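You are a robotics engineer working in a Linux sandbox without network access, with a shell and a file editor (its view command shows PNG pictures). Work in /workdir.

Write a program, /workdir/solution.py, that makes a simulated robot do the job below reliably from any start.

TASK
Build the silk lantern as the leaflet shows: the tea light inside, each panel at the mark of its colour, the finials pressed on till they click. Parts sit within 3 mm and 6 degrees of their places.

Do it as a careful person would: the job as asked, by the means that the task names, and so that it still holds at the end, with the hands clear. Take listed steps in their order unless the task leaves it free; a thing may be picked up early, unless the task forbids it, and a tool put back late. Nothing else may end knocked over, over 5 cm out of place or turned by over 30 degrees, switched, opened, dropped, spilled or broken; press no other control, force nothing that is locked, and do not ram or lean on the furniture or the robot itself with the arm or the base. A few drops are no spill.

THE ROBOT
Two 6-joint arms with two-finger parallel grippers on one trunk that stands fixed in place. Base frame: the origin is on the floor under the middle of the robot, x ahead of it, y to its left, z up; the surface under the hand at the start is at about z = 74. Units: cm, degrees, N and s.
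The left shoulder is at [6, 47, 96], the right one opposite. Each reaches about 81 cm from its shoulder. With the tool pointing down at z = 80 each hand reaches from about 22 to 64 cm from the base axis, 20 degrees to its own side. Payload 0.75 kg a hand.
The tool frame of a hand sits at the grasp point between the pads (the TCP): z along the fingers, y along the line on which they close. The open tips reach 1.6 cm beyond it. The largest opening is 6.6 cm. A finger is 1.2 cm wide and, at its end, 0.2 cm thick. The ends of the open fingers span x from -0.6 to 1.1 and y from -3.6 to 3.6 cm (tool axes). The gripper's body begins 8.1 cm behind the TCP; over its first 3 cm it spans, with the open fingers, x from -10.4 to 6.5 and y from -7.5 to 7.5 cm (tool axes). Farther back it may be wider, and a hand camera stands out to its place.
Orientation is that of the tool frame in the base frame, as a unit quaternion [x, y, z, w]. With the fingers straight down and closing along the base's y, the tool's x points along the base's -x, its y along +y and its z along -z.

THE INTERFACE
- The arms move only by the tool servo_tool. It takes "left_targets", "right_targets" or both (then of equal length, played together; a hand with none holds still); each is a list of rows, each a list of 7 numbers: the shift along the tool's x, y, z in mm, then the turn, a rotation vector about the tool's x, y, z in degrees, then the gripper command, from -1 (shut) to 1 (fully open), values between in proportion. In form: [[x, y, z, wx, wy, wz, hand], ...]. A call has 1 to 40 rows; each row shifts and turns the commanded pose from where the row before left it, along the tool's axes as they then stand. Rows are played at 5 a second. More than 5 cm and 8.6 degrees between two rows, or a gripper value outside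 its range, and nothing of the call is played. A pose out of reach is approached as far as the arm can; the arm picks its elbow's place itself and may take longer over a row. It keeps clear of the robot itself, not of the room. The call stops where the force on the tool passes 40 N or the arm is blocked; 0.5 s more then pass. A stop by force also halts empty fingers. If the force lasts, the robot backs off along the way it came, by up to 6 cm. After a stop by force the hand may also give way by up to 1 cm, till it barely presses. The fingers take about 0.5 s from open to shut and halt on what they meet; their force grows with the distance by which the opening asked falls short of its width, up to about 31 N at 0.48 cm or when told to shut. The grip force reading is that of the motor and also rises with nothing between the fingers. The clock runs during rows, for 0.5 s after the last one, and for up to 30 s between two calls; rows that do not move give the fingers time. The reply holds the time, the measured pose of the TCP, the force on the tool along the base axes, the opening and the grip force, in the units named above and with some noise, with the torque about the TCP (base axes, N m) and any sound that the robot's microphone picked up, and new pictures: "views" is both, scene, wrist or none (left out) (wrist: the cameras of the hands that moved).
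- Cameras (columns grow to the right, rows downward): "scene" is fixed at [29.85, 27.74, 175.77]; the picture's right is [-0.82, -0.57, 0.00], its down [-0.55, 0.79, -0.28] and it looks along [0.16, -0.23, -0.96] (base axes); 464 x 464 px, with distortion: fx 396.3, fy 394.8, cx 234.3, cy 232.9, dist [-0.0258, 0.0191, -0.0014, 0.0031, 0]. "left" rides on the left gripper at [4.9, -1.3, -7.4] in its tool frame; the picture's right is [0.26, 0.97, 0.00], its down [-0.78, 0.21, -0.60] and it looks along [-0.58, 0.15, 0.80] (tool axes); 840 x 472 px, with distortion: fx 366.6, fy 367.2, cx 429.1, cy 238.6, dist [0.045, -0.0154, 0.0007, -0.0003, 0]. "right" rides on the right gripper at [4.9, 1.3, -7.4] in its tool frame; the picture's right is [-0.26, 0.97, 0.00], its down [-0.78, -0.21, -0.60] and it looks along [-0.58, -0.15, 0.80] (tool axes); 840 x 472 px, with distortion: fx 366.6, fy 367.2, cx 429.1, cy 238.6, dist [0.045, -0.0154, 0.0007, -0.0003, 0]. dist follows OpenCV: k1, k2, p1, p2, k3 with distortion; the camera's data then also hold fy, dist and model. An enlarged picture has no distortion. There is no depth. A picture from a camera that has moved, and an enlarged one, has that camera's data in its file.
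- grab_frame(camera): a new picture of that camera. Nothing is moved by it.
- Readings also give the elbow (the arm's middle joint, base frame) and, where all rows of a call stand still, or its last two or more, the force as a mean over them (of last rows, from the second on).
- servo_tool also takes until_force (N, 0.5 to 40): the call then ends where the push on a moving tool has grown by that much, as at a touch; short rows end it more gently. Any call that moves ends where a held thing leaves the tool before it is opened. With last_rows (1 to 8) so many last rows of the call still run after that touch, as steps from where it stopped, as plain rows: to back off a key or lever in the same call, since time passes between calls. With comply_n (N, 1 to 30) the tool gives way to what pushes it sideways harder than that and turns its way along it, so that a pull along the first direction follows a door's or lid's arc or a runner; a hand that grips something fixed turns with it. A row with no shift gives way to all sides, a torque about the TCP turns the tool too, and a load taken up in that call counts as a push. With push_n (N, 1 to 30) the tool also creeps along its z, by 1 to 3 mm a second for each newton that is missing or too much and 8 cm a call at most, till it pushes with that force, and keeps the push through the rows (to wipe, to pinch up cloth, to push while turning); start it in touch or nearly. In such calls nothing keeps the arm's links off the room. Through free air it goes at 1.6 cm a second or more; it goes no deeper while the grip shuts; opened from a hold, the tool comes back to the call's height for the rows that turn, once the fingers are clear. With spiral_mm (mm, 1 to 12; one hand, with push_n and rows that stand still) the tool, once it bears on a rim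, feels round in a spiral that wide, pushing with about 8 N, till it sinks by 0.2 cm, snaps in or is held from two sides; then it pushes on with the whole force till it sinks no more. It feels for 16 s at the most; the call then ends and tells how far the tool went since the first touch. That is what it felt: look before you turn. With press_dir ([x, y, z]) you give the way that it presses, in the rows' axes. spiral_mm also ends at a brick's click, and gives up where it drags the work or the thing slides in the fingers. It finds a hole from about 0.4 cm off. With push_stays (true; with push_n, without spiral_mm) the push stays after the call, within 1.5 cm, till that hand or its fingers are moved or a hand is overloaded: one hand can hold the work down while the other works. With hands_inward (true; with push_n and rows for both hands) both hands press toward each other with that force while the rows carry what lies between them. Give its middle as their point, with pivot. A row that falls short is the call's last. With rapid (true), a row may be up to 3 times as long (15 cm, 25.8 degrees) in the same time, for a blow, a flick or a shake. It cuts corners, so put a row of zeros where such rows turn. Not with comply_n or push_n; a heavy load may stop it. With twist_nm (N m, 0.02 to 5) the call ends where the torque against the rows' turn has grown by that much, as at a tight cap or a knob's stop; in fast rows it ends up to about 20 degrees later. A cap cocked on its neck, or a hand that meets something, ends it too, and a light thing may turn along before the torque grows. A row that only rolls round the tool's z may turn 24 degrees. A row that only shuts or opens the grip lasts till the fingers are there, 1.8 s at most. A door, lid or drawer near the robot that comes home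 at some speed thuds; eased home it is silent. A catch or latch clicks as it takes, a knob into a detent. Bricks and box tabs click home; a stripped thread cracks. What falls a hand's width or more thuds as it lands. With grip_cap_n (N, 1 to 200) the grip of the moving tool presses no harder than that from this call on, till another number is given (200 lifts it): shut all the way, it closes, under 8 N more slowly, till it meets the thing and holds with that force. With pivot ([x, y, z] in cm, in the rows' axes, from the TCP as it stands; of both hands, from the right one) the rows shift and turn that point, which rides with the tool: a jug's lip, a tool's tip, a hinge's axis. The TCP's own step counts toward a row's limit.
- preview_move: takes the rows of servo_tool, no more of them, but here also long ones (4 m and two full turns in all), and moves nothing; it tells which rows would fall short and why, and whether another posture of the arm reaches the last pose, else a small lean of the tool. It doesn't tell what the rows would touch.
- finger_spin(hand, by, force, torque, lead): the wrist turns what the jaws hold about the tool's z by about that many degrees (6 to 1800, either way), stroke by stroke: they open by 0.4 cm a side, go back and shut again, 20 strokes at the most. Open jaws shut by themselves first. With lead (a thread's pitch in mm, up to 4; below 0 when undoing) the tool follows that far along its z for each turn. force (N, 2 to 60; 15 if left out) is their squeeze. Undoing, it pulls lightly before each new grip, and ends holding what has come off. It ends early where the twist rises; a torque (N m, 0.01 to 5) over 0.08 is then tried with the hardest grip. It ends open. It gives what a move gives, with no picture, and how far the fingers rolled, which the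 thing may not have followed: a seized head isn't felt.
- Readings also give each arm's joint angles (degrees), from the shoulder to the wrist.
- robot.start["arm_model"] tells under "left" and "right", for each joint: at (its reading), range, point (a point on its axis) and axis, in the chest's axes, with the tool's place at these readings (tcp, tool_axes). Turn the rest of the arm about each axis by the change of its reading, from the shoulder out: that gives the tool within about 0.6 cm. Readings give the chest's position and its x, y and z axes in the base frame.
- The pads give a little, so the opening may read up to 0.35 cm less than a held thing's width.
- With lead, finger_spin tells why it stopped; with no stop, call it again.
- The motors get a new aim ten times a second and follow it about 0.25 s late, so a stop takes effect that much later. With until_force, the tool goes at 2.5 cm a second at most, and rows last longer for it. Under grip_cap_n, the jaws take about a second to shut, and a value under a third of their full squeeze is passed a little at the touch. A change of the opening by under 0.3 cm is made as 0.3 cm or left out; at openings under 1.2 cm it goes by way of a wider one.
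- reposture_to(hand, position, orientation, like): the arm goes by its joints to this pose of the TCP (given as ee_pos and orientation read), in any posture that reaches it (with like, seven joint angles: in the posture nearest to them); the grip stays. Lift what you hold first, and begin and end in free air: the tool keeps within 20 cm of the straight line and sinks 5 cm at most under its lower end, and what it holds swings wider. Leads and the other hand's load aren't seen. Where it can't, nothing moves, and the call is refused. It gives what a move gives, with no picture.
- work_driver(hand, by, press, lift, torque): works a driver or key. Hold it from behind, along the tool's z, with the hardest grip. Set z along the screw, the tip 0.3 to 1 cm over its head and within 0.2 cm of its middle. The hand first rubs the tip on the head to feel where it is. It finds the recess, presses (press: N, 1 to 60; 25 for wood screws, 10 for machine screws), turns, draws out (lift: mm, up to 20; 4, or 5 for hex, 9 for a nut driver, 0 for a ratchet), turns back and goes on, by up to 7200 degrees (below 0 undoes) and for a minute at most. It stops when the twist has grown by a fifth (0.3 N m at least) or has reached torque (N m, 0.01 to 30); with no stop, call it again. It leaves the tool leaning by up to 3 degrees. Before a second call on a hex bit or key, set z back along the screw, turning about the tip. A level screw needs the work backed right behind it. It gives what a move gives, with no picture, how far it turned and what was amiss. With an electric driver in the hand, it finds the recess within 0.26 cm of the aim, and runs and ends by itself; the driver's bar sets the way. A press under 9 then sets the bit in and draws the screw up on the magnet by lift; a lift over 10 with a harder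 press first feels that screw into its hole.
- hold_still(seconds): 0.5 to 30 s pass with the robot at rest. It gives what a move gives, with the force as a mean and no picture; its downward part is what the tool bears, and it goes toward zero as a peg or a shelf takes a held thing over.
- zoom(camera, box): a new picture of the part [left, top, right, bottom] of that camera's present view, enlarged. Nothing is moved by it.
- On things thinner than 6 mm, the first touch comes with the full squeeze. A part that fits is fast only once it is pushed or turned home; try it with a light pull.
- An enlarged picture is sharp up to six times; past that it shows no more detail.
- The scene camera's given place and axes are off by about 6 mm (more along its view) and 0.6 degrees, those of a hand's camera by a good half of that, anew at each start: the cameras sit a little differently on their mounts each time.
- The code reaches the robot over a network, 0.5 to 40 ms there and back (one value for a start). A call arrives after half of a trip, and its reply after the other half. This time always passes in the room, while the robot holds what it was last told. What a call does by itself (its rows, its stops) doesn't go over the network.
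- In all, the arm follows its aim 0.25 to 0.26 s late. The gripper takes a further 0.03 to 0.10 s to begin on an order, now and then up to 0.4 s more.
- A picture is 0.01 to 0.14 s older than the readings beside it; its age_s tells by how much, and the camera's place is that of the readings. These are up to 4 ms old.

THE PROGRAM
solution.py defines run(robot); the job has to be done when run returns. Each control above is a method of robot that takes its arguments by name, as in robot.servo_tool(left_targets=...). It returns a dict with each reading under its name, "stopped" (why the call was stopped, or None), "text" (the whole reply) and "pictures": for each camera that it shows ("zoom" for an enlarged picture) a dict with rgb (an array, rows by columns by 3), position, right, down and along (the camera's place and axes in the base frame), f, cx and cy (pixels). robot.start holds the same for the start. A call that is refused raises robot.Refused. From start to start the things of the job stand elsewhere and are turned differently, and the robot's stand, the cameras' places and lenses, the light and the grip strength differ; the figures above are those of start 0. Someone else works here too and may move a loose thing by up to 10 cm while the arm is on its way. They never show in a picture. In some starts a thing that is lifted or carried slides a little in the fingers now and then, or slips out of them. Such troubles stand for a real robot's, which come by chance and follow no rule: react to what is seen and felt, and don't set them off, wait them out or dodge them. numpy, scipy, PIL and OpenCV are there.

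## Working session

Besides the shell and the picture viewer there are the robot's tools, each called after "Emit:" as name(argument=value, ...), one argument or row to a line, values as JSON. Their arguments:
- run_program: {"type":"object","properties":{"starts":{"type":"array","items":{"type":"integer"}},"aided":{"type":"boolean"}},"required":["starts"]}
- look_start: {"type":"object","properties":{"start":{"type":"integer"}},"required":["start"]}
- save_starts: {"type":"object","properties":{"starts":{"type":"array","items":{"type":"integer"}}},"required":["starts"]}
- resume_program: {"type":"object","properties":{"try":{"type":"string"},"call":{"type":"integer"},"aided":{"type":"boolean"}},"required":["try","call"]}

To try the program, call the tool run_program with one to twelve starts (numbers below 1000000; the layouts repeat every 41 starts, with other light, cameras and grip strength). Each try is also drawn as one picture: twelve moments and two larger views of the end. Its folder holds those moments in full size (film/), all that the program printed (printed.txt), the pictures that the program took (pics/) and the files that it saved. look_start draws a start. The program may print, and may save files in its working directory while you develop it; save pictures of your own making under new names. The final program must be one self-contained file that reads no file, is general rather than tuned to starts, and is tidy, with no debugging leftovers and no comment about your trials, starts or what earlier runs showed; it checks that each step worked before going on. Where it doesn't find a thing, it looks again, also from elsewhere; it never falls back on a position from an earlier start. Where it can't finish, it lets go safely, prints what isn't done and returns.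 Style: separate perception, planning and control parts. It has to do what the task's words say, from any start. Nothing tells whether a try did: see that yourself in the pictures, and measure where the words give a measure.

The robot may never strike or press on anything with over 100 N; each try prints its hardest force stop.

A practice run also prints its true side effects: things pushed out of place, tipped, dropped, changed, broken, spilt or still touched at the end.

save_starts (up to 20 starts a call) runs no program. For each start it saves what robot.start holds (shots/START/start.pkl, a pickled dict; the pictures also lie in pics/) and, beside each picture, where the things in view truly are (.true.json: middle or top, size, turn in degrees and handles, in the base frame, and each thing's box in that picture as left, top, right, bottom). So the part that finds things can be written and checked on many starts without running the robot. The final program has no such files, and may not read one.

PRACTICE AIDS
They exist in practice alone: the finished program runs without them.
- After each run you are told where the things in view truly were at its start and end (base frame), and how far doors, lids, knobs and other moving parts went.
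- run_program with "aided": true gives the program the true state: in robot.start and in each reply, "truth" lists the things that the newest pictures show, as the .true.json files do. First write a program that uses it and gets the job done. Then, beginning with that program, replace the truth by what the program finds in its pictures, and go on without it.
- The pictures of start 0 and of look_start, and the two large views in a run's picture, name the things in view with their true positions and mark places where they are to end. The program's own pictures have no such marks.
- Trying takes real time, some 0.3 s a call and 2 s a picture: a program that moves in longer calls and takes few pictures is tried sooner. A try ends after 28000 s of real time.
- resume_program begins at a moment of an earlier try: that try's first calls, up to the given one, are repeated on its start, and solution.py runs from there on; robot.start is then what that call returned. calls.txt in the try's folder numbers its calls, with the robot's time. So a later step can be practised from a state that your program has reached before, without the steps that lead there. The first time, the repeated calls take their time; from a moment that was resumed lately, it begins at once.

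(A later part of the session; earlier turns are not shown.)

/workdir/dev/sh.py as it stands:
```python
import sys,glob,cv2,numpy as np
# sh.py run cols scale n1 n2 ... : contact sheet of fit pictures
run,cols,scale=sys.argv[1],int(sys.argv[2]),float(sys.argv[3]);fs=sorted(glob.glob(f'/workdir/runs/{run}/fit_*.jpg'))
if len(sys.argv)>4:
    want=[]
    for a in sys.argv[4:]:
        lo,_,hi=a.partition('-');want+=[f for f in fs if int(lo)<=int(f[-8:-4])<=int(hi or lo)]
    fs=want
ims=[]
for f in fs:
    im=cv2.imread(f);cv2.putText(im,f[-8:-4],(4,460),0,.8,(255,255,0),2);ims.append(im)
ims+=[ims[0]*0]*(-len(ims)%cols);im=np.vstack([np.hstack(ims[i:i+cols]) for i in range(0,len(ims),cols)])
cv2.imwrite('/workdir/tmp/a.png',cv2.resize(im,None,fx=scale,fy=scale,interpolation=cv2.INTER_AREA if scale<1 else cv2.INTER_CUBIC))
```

```bash
cd /workdir && grep -v -E "  fit | home | reach |CHECKPOINT" runs/024_start0/notes.txt | cut -c1-190 | tail -n 130
```

```text
27 t52.9 search 0 ['tea light'] [[31. 17. 75.] [31. 17. 76.]]
40 t109.8 search 1 [] []
40 t109.8 slide right [35.61 -1.54] -107.96 3.34
43 t121.2 drift [0.04 0.07 0.  ] [ 0.  0. -0.]
45 t123.9 drift [0.03 0.07 0.  ] [ 0.  0. -0.]
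49 t128.4 gap 0.53
55 t142.8 slid [ 0.13  0.02  0.01  0.    0.   -0.01]
55 t142.8 PLAN tea light [31.28 17.31 75.41] left tilt -0.0 [0.3 0.  2.5] 0 0.73
59 t158.3 drift [-0.02 -0.07  0.01] [ 0.   0.2 -0. ]
61 t160.8 drift [-0.01 -0.08  0.02] [0.  0.2 0. ]
65 t165.2 gap 3.6
65 t165.2 held [ 0.5  0.5 -0.   0.1  0.3 -0.5]
94 t202.2 thread [-0.9  0.4 -4.3  0.   0.  -0.1] [ 0.9 -2.8  2.1]
96 t203.7 entered [-0.8  0.7 -5.   0.1 -0.4 -0. ] [ 1.59 -2.57  2.17]
98 t205.9 lowered [-0.9  0.7 -0.2  0.6 -0.2 -0.1] [ 0.69 -0.38  8.98]
101 t209.9 RESULT tea light [0.85 0.37] [([35.5, -1.3, 77.1], -54.0, 0)]
101 t209.9 PLAN post [ 50.37 -24.39  79.32] right tilt 15.0 [0.48 0.   8.85] 0 0.77
104 t219.1 drift [ 0.   -0.    0.01] [-0.   0.   0.3]
106 t221.7 drift [-0.    0.    0.02] [-0.   0.   0.4]
110 t226.4 gap 2.11
110 t226.4 held [ 0.2 -0.3 -0.1 -0.1  0.1  0. ]
111 t227.9 watch [38.94  8.68 95.37] [ 0.26 -0.71 -0.66]
125 t251.9 thread [-1.2  1.  -1.1  0.1 -0.1  0. ] [ 9.8 11.5  3.2]
154 t279.6 thread [ 0.2  0.2 -4.3 -0.1  0.1 -0.4] [ 9.8 11.7  2. ]
157 t282.3 entered [ 0.2 -0.1 -8.7 -0.2  0.  -0.1] [ 8.39 10.62  1.2 ]
161 t291.6 lowered [ 0.5 -0.2 19.5  0.2 -0.8  0.1] [0.26 1.27 2.43]
165 t296.9 lowered [ 0.4 -0.1 -0.5 -0.3 -0.4  0. ] [0.44 0.3  9.17]
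169 t301.8 RESULT post [0.48 0.25] [([41.9, 1.7, 80.1], -108.0, 0)]
169 t301.8 PLAN post [ 50.64 -18.32  79.29] right tilt -8.0 [0.19 0.   8.98] 0 0.54
172 t312.5 drift [0.03 0.   0.1 ] [ 0.   0.  -0.1]
174 t315.1 drift [0.03 0.   0.11] [ 0.  0. -0.]
179 t320.6 gap 2.11
179 t320.6 held [-0.2  0.9 -1.  -0.1  0.1  0.2]
180 t322.1 watch [30.43 14.78 89.93] [ 0.24 -0.96 -0.16]
196 t349.4 thread [ 0.1 -0.3 -5.9  0.   0.3  0.2] [ 6.3 15.1  2.5]
199 t351.9 entered [-0.2 -0.8 -7.7  0.   0.2  0.2] [ 7.1  13.32  1.63]
203 t361.2 lowered [ 0.8  0.8 19.   0.2 -0.3  0.5] [0.45 1.45 2.7 ]
207 t367.0 lowered [ 1.8  1.6 -1.1 -0.2 -0.8  0.3] [ 0.6   1.52 10.07]
211 t372.7 RESULT post [0.42 0.35] [([32.4, 4.9, 80.1], -18.0, 0)]
211 t372.7 PLAN post [ 56.93 -24.62  79.29] right tilt -0.0 [0.3  0.   8.95] 0 0.1
215 t386.4 drift [-0.03 -0.01  0.03] [-0. -0. -0.]
217 t388.8 drift [-0.02 -0.    0.04] [-0.  -0.   0.1]
220 t392.3 gap 2.11
220 t392.3 held [ 0.7  0.9 -3.5 -0.4  0.1  0.1]
221 t393.8 watch [32.86  5.6  92.56] [ 0.38 -0.9  -0.19]
250 t434.7 thread [ 0.1 -0.5 -6.1 -0.1  0.2  0.2] [0.7 2.  2. ]
253 t437.2 entered [ 0.6 -0.3 -8.4 -0.2  0.4  0.3] [-1.71 -1.51  1.45]
257 t446.2 lowered [-0.2 -0.4 -0.2 -0.   0.2  0.2] [-0.68 -0.53  6.81]
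261 t451.6 RESULT post [0.54 0.38] [([38.8, -7.8, 80.1], 162.0, 0)]
261 t451.6 PLAN post [ 57.15 -18.58  79.35] right tilt 8.0 [0.4 0.  8.9] 0 0.26
264 t460.0 drift [-0.02 -0.    0.04] [-0.  -0.   0.2]
266 t462.4 drift [-0.01 -0.    0.04] [-0.  -0.   0.2]
269 t466.0 gap 2.15
269 t466.0 held [ 1.2 -1.9 -0.7  0.6  1.   0. ]
270 t467.5 watch [25.    9.32 92.57] [ 0.27 -0.94 -0.19]
285 t488.3 thread [-0.5 -0.4 -4.4 -0.3 -0.   0.1] [1.1 0.8 2.5]
288 t491.0 entered [-0.6 -1.2 -9.6 -0.4 -0.   0.2] [0.74 2.37 2.71]
292 t499.9 lowered [ 0.2 -0.5 -0.7 -0.7  0.1 -0.3] [ 0.24  2.19 12.53]
296 t505.6 RESULT post [0.21 0.26] [([29.3, -4.7, 80.1], -108.0, 0)]
296 t505.6 PLAN yellow panel [40.29 25.16 79.32] left tilt 20.0 [1.57 0.   9.  ] 0 1.72
299 t517.2 drift [ 0.03 -0.02  0.  ] [ 0.   0.1 -0.1]
301 t520.1 drift [ 0.02 -0.03  0.01] [-0.   0.1 -0.1]
306 t525.6 gap 0.2
306 t525.6 held [ 1.2  0.3  0.2  0.1  0.  -0.8]
307 t527.4 watch [ 45.15 -10.01  93.31] [-0.42  0.63 -0.66]
326 t557.6 thread [-0.   0.5 -7.   0.2 -0.3  0.2] [ 10.8 -13.6   1.8]
329 t559.9 entered [-0.   1.  -9.5  0.2 -0.3  0.2] [  9.99 -12.28   1.04]
333 t568.4 lowered [ 3.7  7.3 16.9  3.3 -2.5 -0.3] [ 1.25 -1.72  3.05]
337 t574.1 lowered [11.4 16.  -3.3 10.9 -7.6 -1.8] [ 0.7  -1.42  8.43]
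341 t580.2 RESULT yellow panel [0.57 0.55] []
341 t580.2 PLAN red panel [45.77 25.28 79.28] left tilt -0.0 [-1.7   0.    9.15] 0 0.03
345 t593.4 drift [-0.05 -0.27 -0.03] [-0.2 -1.9 -0.3]
347 t596.3 drift [-0.04 -0.25 -0.06] [-0.9 -2.1 -0.3]
352 t601.9 gap 0.2
352 t601.9 held [-0.6  0.1 -1.3  0.   0.  -0.1]
353 t603.7 watch [ 45.47 -10.12  93.14] [-0.42  0.62 -0.66]
416 t668.8 thread [ 1.2 -0.2 -0.5 -0.5 -0.2  0.1] [ 5.4 -8.6  1.6]
449 t699.3 thread [ 1.  -0.  -1.8 -0.4 -0.1  0.2] [  5.  -10.4   1.7]
481 t729.5 thread [-1.  -0.  -4.9  0.3  0.1  0.2] [ 4.3 -4.9  3.1]
484 t732.2 entered [-0.1 -0.4 -7.8  0.1 -0.  -0.4] [ 2.44 -2.98  2.78]
488 t741.1 lowered [ 0.  -0.7  0.4 -0.4 -0.5  0.8] [ 2.23 -1.56 10.67]
492 t745.7 RESULT red panel [2.04 1.73] []
492 t745.7 PLAN black panel [51.4  25.31 79.31] left tilt 20.0 [-1.43  0.    9.  ] 0 1.26
495 t755.7 drift [-0.01  0.05 -0.01] [-0.9  0.5 -0. ]
497 t758.5 drift [-0.01  0.01  0.  ] [-0.4  0.5 -0. ]
501 t762.9 gap 0.2
501 t762.9 held [ 0.3 -0.6 -0.6  0.4  0.1 -0.4]
502 t764.7 watch [ 32.13 -16.88  88.85] [ 0.14  0.97 -0.19]
508 t791.7 TROUBLE out of reach
508 t791.7 TROUBLE no way to bring a black panel to its place
508 t791.7 TROUBLE no way to bring a black panel to its place
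508 t791.7 TROUBLE no way to bring a black panel to its place
508 t791.7 TROUBLE no way to bring a black panel to its place
508 t791.7 TROUBLE no way to bring a black panel to its place
508 t791.7 TROUBLE no way to bring a black panel to its place
508 t791.7 TROUBLE no way to bring a black panel to its place
508 t791.7 TROUBLE no way to bring a black panel to its place
516 t817.8 down 0.07
```

View /workdir/runs/024_start5/film.png

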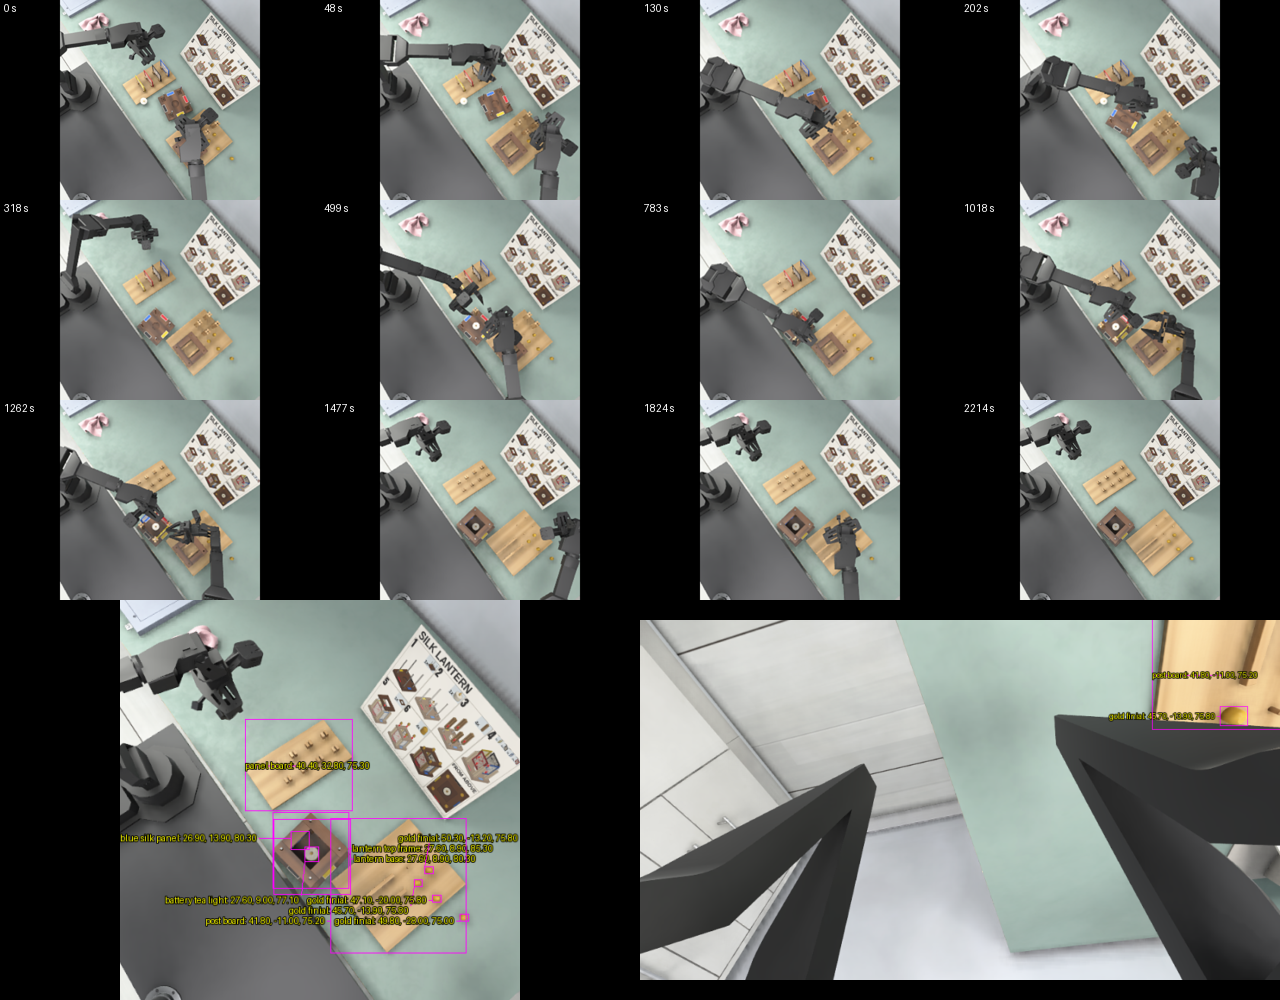

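```bash
cd /workdir && grep -v -E "  fit | home | reach |CHECKPOINT| drift | gap | watch " runs/024_start5/notes.txt | cut -c1-170 | tail -n 130
```

```text
111 t270.6 held [ 0.3 -0.3 -1.   0.2 -0.1 -0.1]
121 t292.7 down 0.23
123 t295.9 PLAN tea light [52.53 53.03 74.95] left tilt -0.0 [0.3 0.  2.5] 0 0.03
133 t308.3 held [-0.1 -0.8 -0.4  0.1 -0.2  0.3]
148 t338.4 thread [-0.4  0.2 -5.4 -0.   0.1 -0. ] [-0.2 -0.2  1.3]
150 t339.9 entered [-0.6  0.6 -6.1  0.1  0.4  0. ] [-0.76  0.98  6.34]
152 t342.1 lowered [-0.3 -0.2 -0.2  0.2  0.5  0.1] [-0.92  1.7   8.86]
155 t346.0 RESULT tea light [0.32 0.04] [([28.1, 9.3, 77.1], -131.0, 0)]
155 t346.0 PLAN post [45.7  -3.35 79.19] left tilt 22.0 [0.56 0.   8.78] 0 1.47
165 t370.2 held [ 2.  -0.3 -2.8  0.1  0.2  0.1]
209 t427.8 thread [ 0.9  0.5 -2.6  0.1  0.2 -0.4] [-0.6  0.3  4.1]
212 t430.6 entered [ -0.1   0.3 -10.    0.3   0.3  -0.3] [0.45 0.57 2.95]
216 t439.1 lowered [-0.3 -0.7 -0.2 -0.1  0.2 -0.3] [-1.28  1.27 13.11]
220 t444.4 RESULT post [0.71 0.87] [([32.1, 14.9, 80.1], 9.0, 0)]
220 t444.4 PLAN post [46.06 -9.37 79.24] right tilt 15.0 [0.48 0.   8.85] 0 0.62
230 t465.1 held [ 1.4 -0.2 -0.9  0.4  0.2  0.3]
246 t498.1 thread [-0.5 -0.6 -3.5  0.2 -0.1  0.5] [ 6.8 10.4  1. ]
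249 t500.8 entered [ -0.1  -0.6 -10.1   0.3  -0.4   0.9] [ 8.19 12.41  0.91]
253 t509.9 lowered [ 0.4  0.3 22.   0.2 -0.9  3.2] [1.88 1.22 4.25]
257 t515.5 lowered [ 0.6  0.2  1.7  0.1 -0.9  4.1] [ 0.02 -2.86 12.76]
261 t520.8 RESULT post [0.64 0.49] [([33.5, 4.8, 80.1], 8.0, 0)]
261 t520.8 PLAN post [52.68 -9.24 79.3 ] right tilt 22.0 [0.56 0.   8.78] 0 1.47
272 t544.6 held [ 1.1  0.1 -2.5 -0.1  0.   0.2]
303 t586.5 thread [-0.4 -0.3 -2.1  0.  -0.1  0.7] [ 4.8 12.7  1.4]
306 t589.4 entered [  0.1  -1.3 -10.3  -0.7  -0.2   0.5] [ 4.68 13.08  1.27]
310 t598.3 lowered [ 0.9 -0.7 20.6  0.2 -0.8  0.9] [0.37 2.08 2.98]
314 t603.9 lowered [ 1.  -1.2 -0.4 -0.7 -1.   0.5] [ 0.35 -0.21  8.18]
318 t609.0 RESULT post [0.6  0.53] [([22.0, 13.1, 80.1], 10.0, 0)]
318 t609.0 PLAN post [52.46 -3.13 79.25] right tilt 22.0 [0.56 0.   8.78] 0 1.5
327 t631.8 held [ 0.3 -0.5 -1.8  0.2  0.3  0.1]
347 t655.9 thread [ 0.5  0.1 -3.2 -0.2 -0.2  0.5] [1.5 3.3 2.3]
350 t658.5 entered [ 0.3 -0.1 -7.8 -0.1 -0.1  0.7] [0.61 2.5  2.67]
354 t667.2 lowered [-0.1  0.8 -0.2  0.2 -0.   1.9] [-0.82 -1.17 12.12]
358 t672.2 RESULT post [0.37 1.22] [([23.6, 3.2, 80.1], -79.0, 0)]
358 t672.2 PLAN yellow panel [34.52 32.98 79.26] left tilt -0.0 [-1.7   0.    9.15] 0 0.02
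369 t693.8 held [ 0.2  0.5 -0.2  0.3  0.1 -0.3]
391 t731.8 thread [-1.2 -1.2 -1.3 -0.5  0.3 -0.3] [-0.2 -4.1  7.8]
418 t757.9 thread [-0.4  0.3 -3.9  0.1 -0.1  0.3] [ 0.4 -1.3  2.9]
421 t760.5 entered [-0.6 -0.3 -9.2  0.   0.2  0.2] [ 1.19 -0.63  2.78]
425 t768.9 lowered [-1.1  1.   0.3  0.9 -0.  -1.4] [ 0.9  -1.33 10.82]
429 t773.8 RESULT yellow panel [2.98 1.57] []
429 t773.8 PLAN yellow panel [28.05  3.84 80.12] left tilt -0.0 [-1.7   0.    9.15] 0 0.02
439 t790.9 held [-0.6  0.5 -0.5  0.  -0.2 -0.2]
479 t848.4 thread [-2.2 -2.2 -2.5 -0.4 -0.1 -0.3] [-1.7 -2.4  8.9]
482 t851.3 entered [ 2.5 -2.4 -4.2  1.2 -6.1 -2.9] [-3.34 -1.33  9.82]
502 t872.9 thread [-0.4  0.9 -5.3 -0.1 -0.  -0.4] [-2.1  4.3  1.6]
505 t875.3 entered [-0.5  1.  -6.3  0.1 -0.  -0.6] [ 0.25 -1.19  2.74]
509 t884.0 lowered [-0.   1.7  0.2  1.3 -0.5 -0.8] [ 1.84 -2.76 14.56]
513 t888.9 RESULT yellow panel [1.51 0.89] []
513 t888.9 PLAN post [23.27  2.99 79.99] left tilt -0.0 [0.3  0.   8.95] 0 0.01
523 t906.7 held [-0.7 -0.1  0.5 -0.   0.  -0.3]
545 t942.9 thread [-0.   0.7 -3.1 -0.4 -0.3  0.1] [ 2.4 -7.7  1.4]
548 t945.5 entered [ 0.2  0.4 -7.3 -0.5 -0.3  0.3] [ 2.13 -6.06  0.81]
552 t954.7 lowered [ 0.4 -0.   6.1 -0.7 -0.1 -0.2] [ 0.3  -1.39  2.32]
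555 t959.1 lowered [ 0.4 -0.6  1.2 -1.   0.1 -0.4] [ 0.1  -1.53 11.78]
559 t964.6 RESULT post [0.49 0.46] [([23.4, 3.2, 80.1], -82.0, 0)]
559 t964.6 PLAN red panel [40.02 32.77 79.24] left tilt -0.0 [-1.7   0.    9.15] 0 0.01
569 t981.6 held [-0.2 -0.4 -1.6 -0.1 -0.   0.1]
603 t1027.7 thread [ 0.   0.2 -3.6 -0.2 -0.1 -0.1] [ 2.1 -1.   2. ]
606 t1030.3 entered [ 0.4 -0.3 -8.4 -0.4 -0.3  0.3] [ 0.9  -1.72  2.33]
610 t1038.6 lowered [ 1.9 -5.5  1.5 -3.3 -1.4 -1.2] [ 0.64 -1.06 14.8 ]
614 t1043.8 RESULT red panel [1.72 1.25] []
614 t1043.8 PLAN black panel [45.52 32.48 79.28] left tilt -0.0 [-1.7   0.    9.15] 0 0.01
624 t1063.6 held [ 0.8  0.2  0.5  0.1  0.2 -0.2]
661 t1112.9 thread [ 0.2  0.6 -4.   0.1  0.1 -0.2] [ 1.  -1.1  2.3]
664 t1115.5 entered [ 0.4  0.2 -9.7 -0.2 -0.   0.1] [ 0.4  -2.23  2.95]
668 t1124.0 lowered [ 1.3 -2.7  1.4 -1.8 -0.4 -0.4] [-0.78  1.39 11.97]
672 t1129.5 RESULT black panel [2.76 0.57] []
672 t1129.5 PLAN black panel [22.32  7.98 80.15] left tilt -0.0 [-1.7   0.    9.15] 0 0.01
683 t1148.2 held [ 0.6  0.4  0.1  0.2  0.1 -0.2]
727 t1208.7 thread [ 0.3 -0.5 -4.9 -0.1  0.1 -0.1] [ 0.4 -0.1  3. ]
730 t1211.4 entered [ 0.1 -1.1 -9.3 -0.   0.3  0.2] [ 0.27 -0.3   2.59]
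734 t1220.0 lowered [ 1.5 -4.7  1.1 -2.3 -0.8 -1. ] [ 1.48 -0.78 13.91]
738 t1225.6 RESULT black panel [1.13 0.9 ] []
738 t1225.6 PLAN blue panel [51.15 32.28 79.29] left tilt -0.0 [-1.7   0.    9.15] 0 0.02
747 t1242.2 held [-0.2  0.6  0.1  0.   0.   0.1]
774 t1275.3 thread [ 1.4 -0.  -3.7 -0.1 -0.2 -0.2] [-0.4 -0.9  3.3]
777 t1278.0 entered [  0.9   0.4 -10.3  -0.2  -0.4  -0.3] [ 0.3  -1.08  2.6 ]
781 t1286.6 lowered [-10.1  -1.8   4.1  -2.    6.3  -1.9] [-0.07 -0.95 14.31]
784 t1290.7 lowered [ 0.6 -2.2 -0.2 -1.7 -1.3 -3.6] [-1.38  1.14 23.84]
788 t1295.7 RESULT blue panel [1.57 1.14] []
788 t1295.7 PLAN top frame [ 34.58 -11.23  76.09] right tilt -0.0 [ 0.3 -5.1  1.8] 0 0.07
798 t1314.6 held [-1.5  0.3 -0.5  0.2  0.1  0.3]
822 t1345.6 thread [-0.7 -1.  -3.8 -0.2 -0.2 -0.1] [ 5.9 14.6 -0.4]
825 t1348.3 entered [-0.6 -0.8 -7.8 -1.2 -0.  -0.1] [ 6.06 12.44 -0.97]
828 t1352.4 lowered [-5.3 -4.5  3.1 -0.7 -0.1  4.2] [ 4.66  9.53 -0.74]
831 t1356.1 lowered [-5.5 -3.7  1.9 -0.3 -0.2  4.5] [4.53 9.39 1.33]
834 t1359.5 lowered [-5.6 -3.8  1.5  0.4 -0.1  4.7] [4.82 9.79 5.29]
838 t1364.3 TROUBLE the base is not where it was
852 t1403.4 search 0 ['base'] [[27.  9. 80.] [25. 15. 80.]]
865 t1434.9 search 1 ['base'] [[31. 14. 80.] [68. -1. 80.]]
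878 t1470.7 search 2 ['base'] [[68.  3. 80.] [70. -0. 80.]]
890 t1498.8 search 3 ['base'] [[70. -0. 80.] [69. -1. 80.]]
890 t1498.8 TROUBLE the base is not to be found
904 t1535.9 search 0 ['base'] [[27.  9. 80.] [70. -0. 80.]]
917 t1567.6 search 1 ['base'] [[27.  9. 80.] [69. -1. 80.]]
930 t1602.1 search 2 ['base'] [[27.  9. 80.] [72. -3. 80.]]
942 t1636.0 search 3 ['base'] [[70. -1. 80.] [72. -3. 80.]]
942 t1636.0 TROUBLE the base is not to be found
955 t1672.3 search 0 ['base'] [[70. -1. 80.] [70.  2. 80.]]
968 t1706.0 search 1 ['base'] [[70. -1. 80.] [70.  2. 80.]]
981 t1744.4 search 2 ['base'] [[70. -1. 80.] [70. -1. 80.]]
994 t1780.5 search 3 ['base'] [[70. -1. 80.] [70.  2. 80.]]
994 t1780.5 TROUBLE the base is not to be found
1009 t1824.5 search 0 ['base'] [[27.  9. 80.] [70. -1. 80.]]
1022 t1854.6 search 1 ['base'] [[66.  2. 80.] [67.  1. 80.]]
1035 t1888.9 search 2 ['base'] [[67.  1. 80.] [30. 14. 80.]]
1047 t1916.3 search 3 ['base'] [[69.  0. 80.] [70.  2. 80.]]
1047 t1916.3 TROUBLE the base is not to be found
1062 t1956.2 search 0 ['base'] [[70.  2. 80.] [69.  0. 80.]]
1075 t1986.1 search 1 ['base'] [[71.  2. 80.] [69. -2. 80.]]
1088 t2027.8 search 2 ['base'] [[70.  2. 80.] [70. -0. 80.]]
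1100 t2058.0 search 3 ['base'] [[70.  1. 80.] [70. -0. 80.]]
1100 t2058.0 TROUBLE the base is not to be found
1115 t2099.6 search 0 [] []
1115 t2099.6 PLAN top frame [26.95  8.53 85.43] left tilt -0.0 [ 0.3 -5.1  1.8] 0 0.0
1125 t2123.8 held [ 0.5 -0.9  0.2  0.1  0.2 -0.5]
1151 t2161.8 thread [ 0.  -0.2 -3.9  0.4  0.3 -0.3] [ 0.  -1.9  2.1]
1154 t2164.4 entered [-0.4  0.1 -9.7  0.4  0.3 -0.1] [ 0.61 -0.86  2.07]
1157 t2168.6 lowered [-0.1 -0.4  0.1 -0.1 -0.  -0.1] [ 0.78 -0.5  11.99]
1161 t2173.7 RESULT top frame [0.52 0.2 ] [([27.6, 8.9, 85.3], -82.0, 0)]
1161 t2173.7 TROUBLE no way to bring a finial to its place
1161 t2173.7 TROUBLE no way to bring a finial to its place
1161 t2173.7 TROUBLE no way to bring a finial to its place
1161 t2173.7 TROUBLE no way to bring a finial to its place
1161 t2173.7 TROUBLE no way to bring a finial to its place
1161 t2173.7 TROUBLE no way to bring a finial to its place
1161 t2173.7 TROUBLE no way to bring a finial to its place
1161 t2173.7 TROUBLE no way to bring a finial to its place
1161 t2173.7 TROUBLE no way to bring a finial to its place
```

```bash
cd /workdir && grep -v -E "  fit | home | reach |CHECKPOINT| watch " runs/024_start5/notes.txt | cut -c1-170 | head -n 32; echo; awk '$1>=421 && $1<=439' runs/024_start5/notes.txt | grep -v home | cut -c1-150; awk '$1>=822 && $1<=838' runs/024_start5/notes.txt | cut -c1-150; python dev/sh.py 024_start5 2 .9 424-429 827-838
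```

```text
27 t54.0 search 0 ['blue panel', 'post'] [[ 51.  33.  79.] [ 49.  -9.  76.] [ 48. -10.  79.]]
39 t103.9 search 1 ['post'] [[53. -4. 79.] [49. -8. 79.]]
53 t150.9 search 2 [] []
53 t150.9 slide left [31.83 10.1 ] -79.62 -0.96
56 t168.7 drift [ 0.01 -0.03 -0.  ] [-0.  0. -0.]
58 t171.3 drift [ 0.02 -0.03 -0.  ] [-0. -0. -0.]
63 t176.9 gap 0.55
69 t191.3 slid [ 1.6  -0.21  0.01 -0.    0.    0.19]
69 t191.3 slide left [30.09 11.68] -66.94 14.51
73 t205.6 drift [ 0.02 -0.    0.01] [-0.  -0.   0.1]
75 t208.3 drift [ 0.01 -0.01  0.01] [-0. -0.  0.]
80 t213.8 gap 0.55
86 t228.2 slid [ 0.07  0.28  0.01 -0.    0.   -0.03]
86 t228.2 slide left [27.77  9.34] -80.55 -7.44
89 t232.5 drift [-0. -0. -0.] [-0.  0. -0.]
91 t235.1 drift [-0.01 -0.01 -0.  ] [-0.  0. -0.]
95 t239.6 gap 0.55
101 t254.0 slid [-0.09  0.03  0.01 -0.   -0.    0.  ]
101 t254.0 PLAN tea light [30.26 25.11 75.31] left tilt 10.0 [0.49 0.   2.43] None 4.44
104 t262.8 drift [ 0.18 -0.02  0.15] [-2.  -0.2 -0. ]
106 t265.3 drift [ 0.19 -0.03  0.15] [-2.5 -0.1  0. ]
111 t270.6 gap 3.59
111 t270.6 held [ 0.3 -0.3 -1.   0.2 -0.1 -0.1]
121 t292.7 down 0.23
123 t295.9 PLAN tea light [52.53 53.03 74.95] left tilt -0.0 [0.3 0.  2.5] 0 0.03
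126 t300.4 drift [-0.06  0.04 -0.12] [0.  0.  0.8]
128 t302.9 drift [-0.05  0.03 -0.12] [0.1 0.  0.5]
133 t308.3 gap 3.59
133 t308.3 held [-0.1 -0.8 -0.4  0.1 -0.2  0.3]
148 t338.4 thread [-0.4  0.2 -5.4 -0.   0.1 -0. ] [-0.2 -0.2  1.3]
150 t339.9 entered [-0.6  0.6 -6.1  0.1  0.4  0. ] [-0.76  0.98  6.34]
152 t342.1 lowered [-0.3 -0.2 -0.2  0.2  0.5  0.1] [-0.92  1.7   8.86]

421 t760.5   fit base m 0.80 seen 1784 like 0.64 sur 0 [-0.2 -0.2  0.1  0.   0.   0.1]
421 t760.5   fit post m 0.91 seen 1008 like 0.47 sur 5 [ 0.   0.  -0.8 -0.3 -0.2  0.3]
421 t760.5   fit post m 0.85 seen 860 like 0.85 sur 6 [-0.1  0.1  0.2 -0.  -0.3 -0.4]
421 t760.5   fit yellow panel m 0.75 seen 858 like 0.81 sur 2 [-0.8 -1.2  0.1 -0.4  0.1 -0.6]
421 t760.5   fit base m 0.83 seen 1695 like 0.68 sur 4 [ 0.7 -0.3  0.1 -0.3 -0.2 -0.2]
421 t760.5   fit post m 0.81 seen 278 like 0.55 sur 2 [ 0.  -0.  -0.7  0.1  0.  -0.2]
421 t760.5   fit yellow panel m 0.64 seen 400 like 0.69 sur 3 [-0.   0.1 -0.6  0.   0.3  0.3]
421 t760.5 entered [-0.6 -0.3 -9.2  0.   0.2  0.2] [ 1.19 -0.63  2.78]
425 t768.9   fit base m 0.76 seen 1259 like 0.46 sur 0 [ 0.1  0.1 -0.  -0.  -0.   0. ]
425 t768.9   fit yellow panel m 0.72 seen 443 like 0.64 sur 6 [ 0.2  1.7 -0.4  0.5 -0.2 -1. ]
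425 t768.9   fit base m 0.87 seen 1916 like 0.40 sur 6 [-0.2  0.5  0.4 -0.1 -0.  -0.3]
425 t768.9   fit yellow panel m 0.91 seen 100 like 0.64 sur 15 [ 1.   1.4 -0.3  0.9 -0.7  0.7]
425 t768.9 lowered [-1.1  1.   0.3  0.9 -0.  -1.4] [ 0.9  -1.33 10.82]
429 t773.8   fit base m 0.76 seen 1266 like 0.46 sur 0 [-0.1  0.1  0.  -0.  -0.   0. ]
429 t773.8   fit yellow panel m 0.73 seen 609 like 0.68 sur 6 [-1.   0.5  0.1 -0.3 -0.3 -2.5]
429 t773.8   fit base m 0.86 seen 2065 like 0.60 sur 2 [ 0.2  0.5  0.1 -0.1 -0.1 -0.1]
429 t773.8   fit yellow panel m 0.86 seen 330 like 0.84 sur 44 [ 0.1  1.6 -4.8  1.3  0.7  1.4]
429 t773.8 RESULT yellow panel [2.98 1.57] []
429 t773.8 CHECKPOINT 
429 t773.8 PLAN yellow panel [28.05  3.84 80.12] left tilt -0.0 [-1.7   0.    9.15] 0 0.02
433 t784.0   fit yellow panel m 0.83 seen 394 like 0.81 sur 2 [ 0.1  0.7 -3.9 -0.3  0.3  0.2]
433 t784.0 drift [ 0.01  0.03 -0.14] [-0.1  0.   0.1]
435 t786.5   fit yellow panel m 0.86 seen 322 like 0.91 sur 2 [ 0.3 -0.3 -1.2 -0.4  0.2 -0.1]
435 t786.5 drift [ 0.02  0.03 -0.13] [-0.2  0.1  0.1]
436 t788.0 reach [-0.3  1.2 -7.2]
437 t788.9 reach [ 0.2  0.6 -3. ]
438 t789.8 reach [ 0.1  0.6 -0.7]
439 t790.9 gap 0.18
439 t790.9 held [-0.6  0.5 -0.5  0.  -0.2 -0.2]
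822 t1345.6 thread [-0.7 -1.  -3.8 -0.2 -0.2 -0.1] [ 5.9 14.6 -0.4]
825 t1348.3   fit top frame m 0.82 seen 982 like 0.89 sur 9 [-0.3 -0.  -0.8 -1.6  0.5 -0.5]
825 t1348.3   fit top frame m 0.88 seen 938 like 0.80 sur 11 [ 0.   0.1  0.5  0.9 -0.5  0.3]
825 t1348.3 entered [-0.6 -0.8 -7.8 -1.2 -0.  -0.1] [ 6.06 12.44 -0.97]
828 t1352.4   fit top frame m 0.83 seen 899 like 0.95 sur 1 [ 0.1 -0.3 -0.1 -0.2 -0.  -0.3]
828 t1352.4   fit base m 0.83 seen 250 like 0.36 sur 50 [ 4.4  4.1 -0.9  0.2  0.1 -4.3]
828 t1352.4   fit top frame m 0.88 seen 919 like 0.80 sur 9 [-0.1  0.1  0.3  0.6 -0.1  0.3]
828 t1352.4 lowered [-5.3 -4.5  3.1 -0.7 -0.1  4.2] [ 4.66  9.53 -0.74]
831 t1356.1   fit top frame m 0.81 seen 895 like 0.95 sur 0 [-0.1 -0.2 -0.2 -0.1  0.  -0.2]
831 t1356.1   fit base m 0.79 seen 291 like 0.34 sur 0 [ 0.1  0.1 -0.1  0.   0.1 -0.1]
831 t1356.1   fit top frame m 0.90 seen 902 like 0.78 sur 4 [ 0.   0.1  0.2  0.3 -0.1  0.2]
831 t1356.1 lowered [-5.5 -3.7  1.9 -0.3 -0.2  4.5] [4.53 9.39 1.33]
834 t1359.5   fit top frame m 0.80 seen 882 like 0.94 sur 1 [-0.2  0.   0.7  0.2  0.3 -0.2]
834 t1359.5   fit base m 0.81 seen 271 like 0.34 sur 1 [ 0.1  0.  -0.2  0.   0.1 -0.2]
834 t1359.5   fit top frame m 0.89 seen 997 like 0.80 sur 4 [ 0.1  0.   0.   0.3 -0.1  0.2]
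834 t1359.5 lowered [-5.6 -3.8  1.5  0.4 -0.1  4.7] [4.82 9.79 5.29]
838 t1364.3   fit top frame m 0.79 seen 1032 like 0.95 sur 57 [-5.7 -3.8  1.3  0.2 -0.2  4.6]
838 t1364.3   fit base m 0.60 seen 235 like 0.29 sur 8 [ 2.2  0.6 -0.7 -0.  -0.   0.2]
838 t1364.3   fit top frame m 0.71 seen 1138 like 0.88 sur 5 [ 0.5 -0.5  0.2 -0.4  0.5  0.1]
838 t1364.3 TROUBLE the base is not where it was
838 t1364.3 CHECKPOINT 
```

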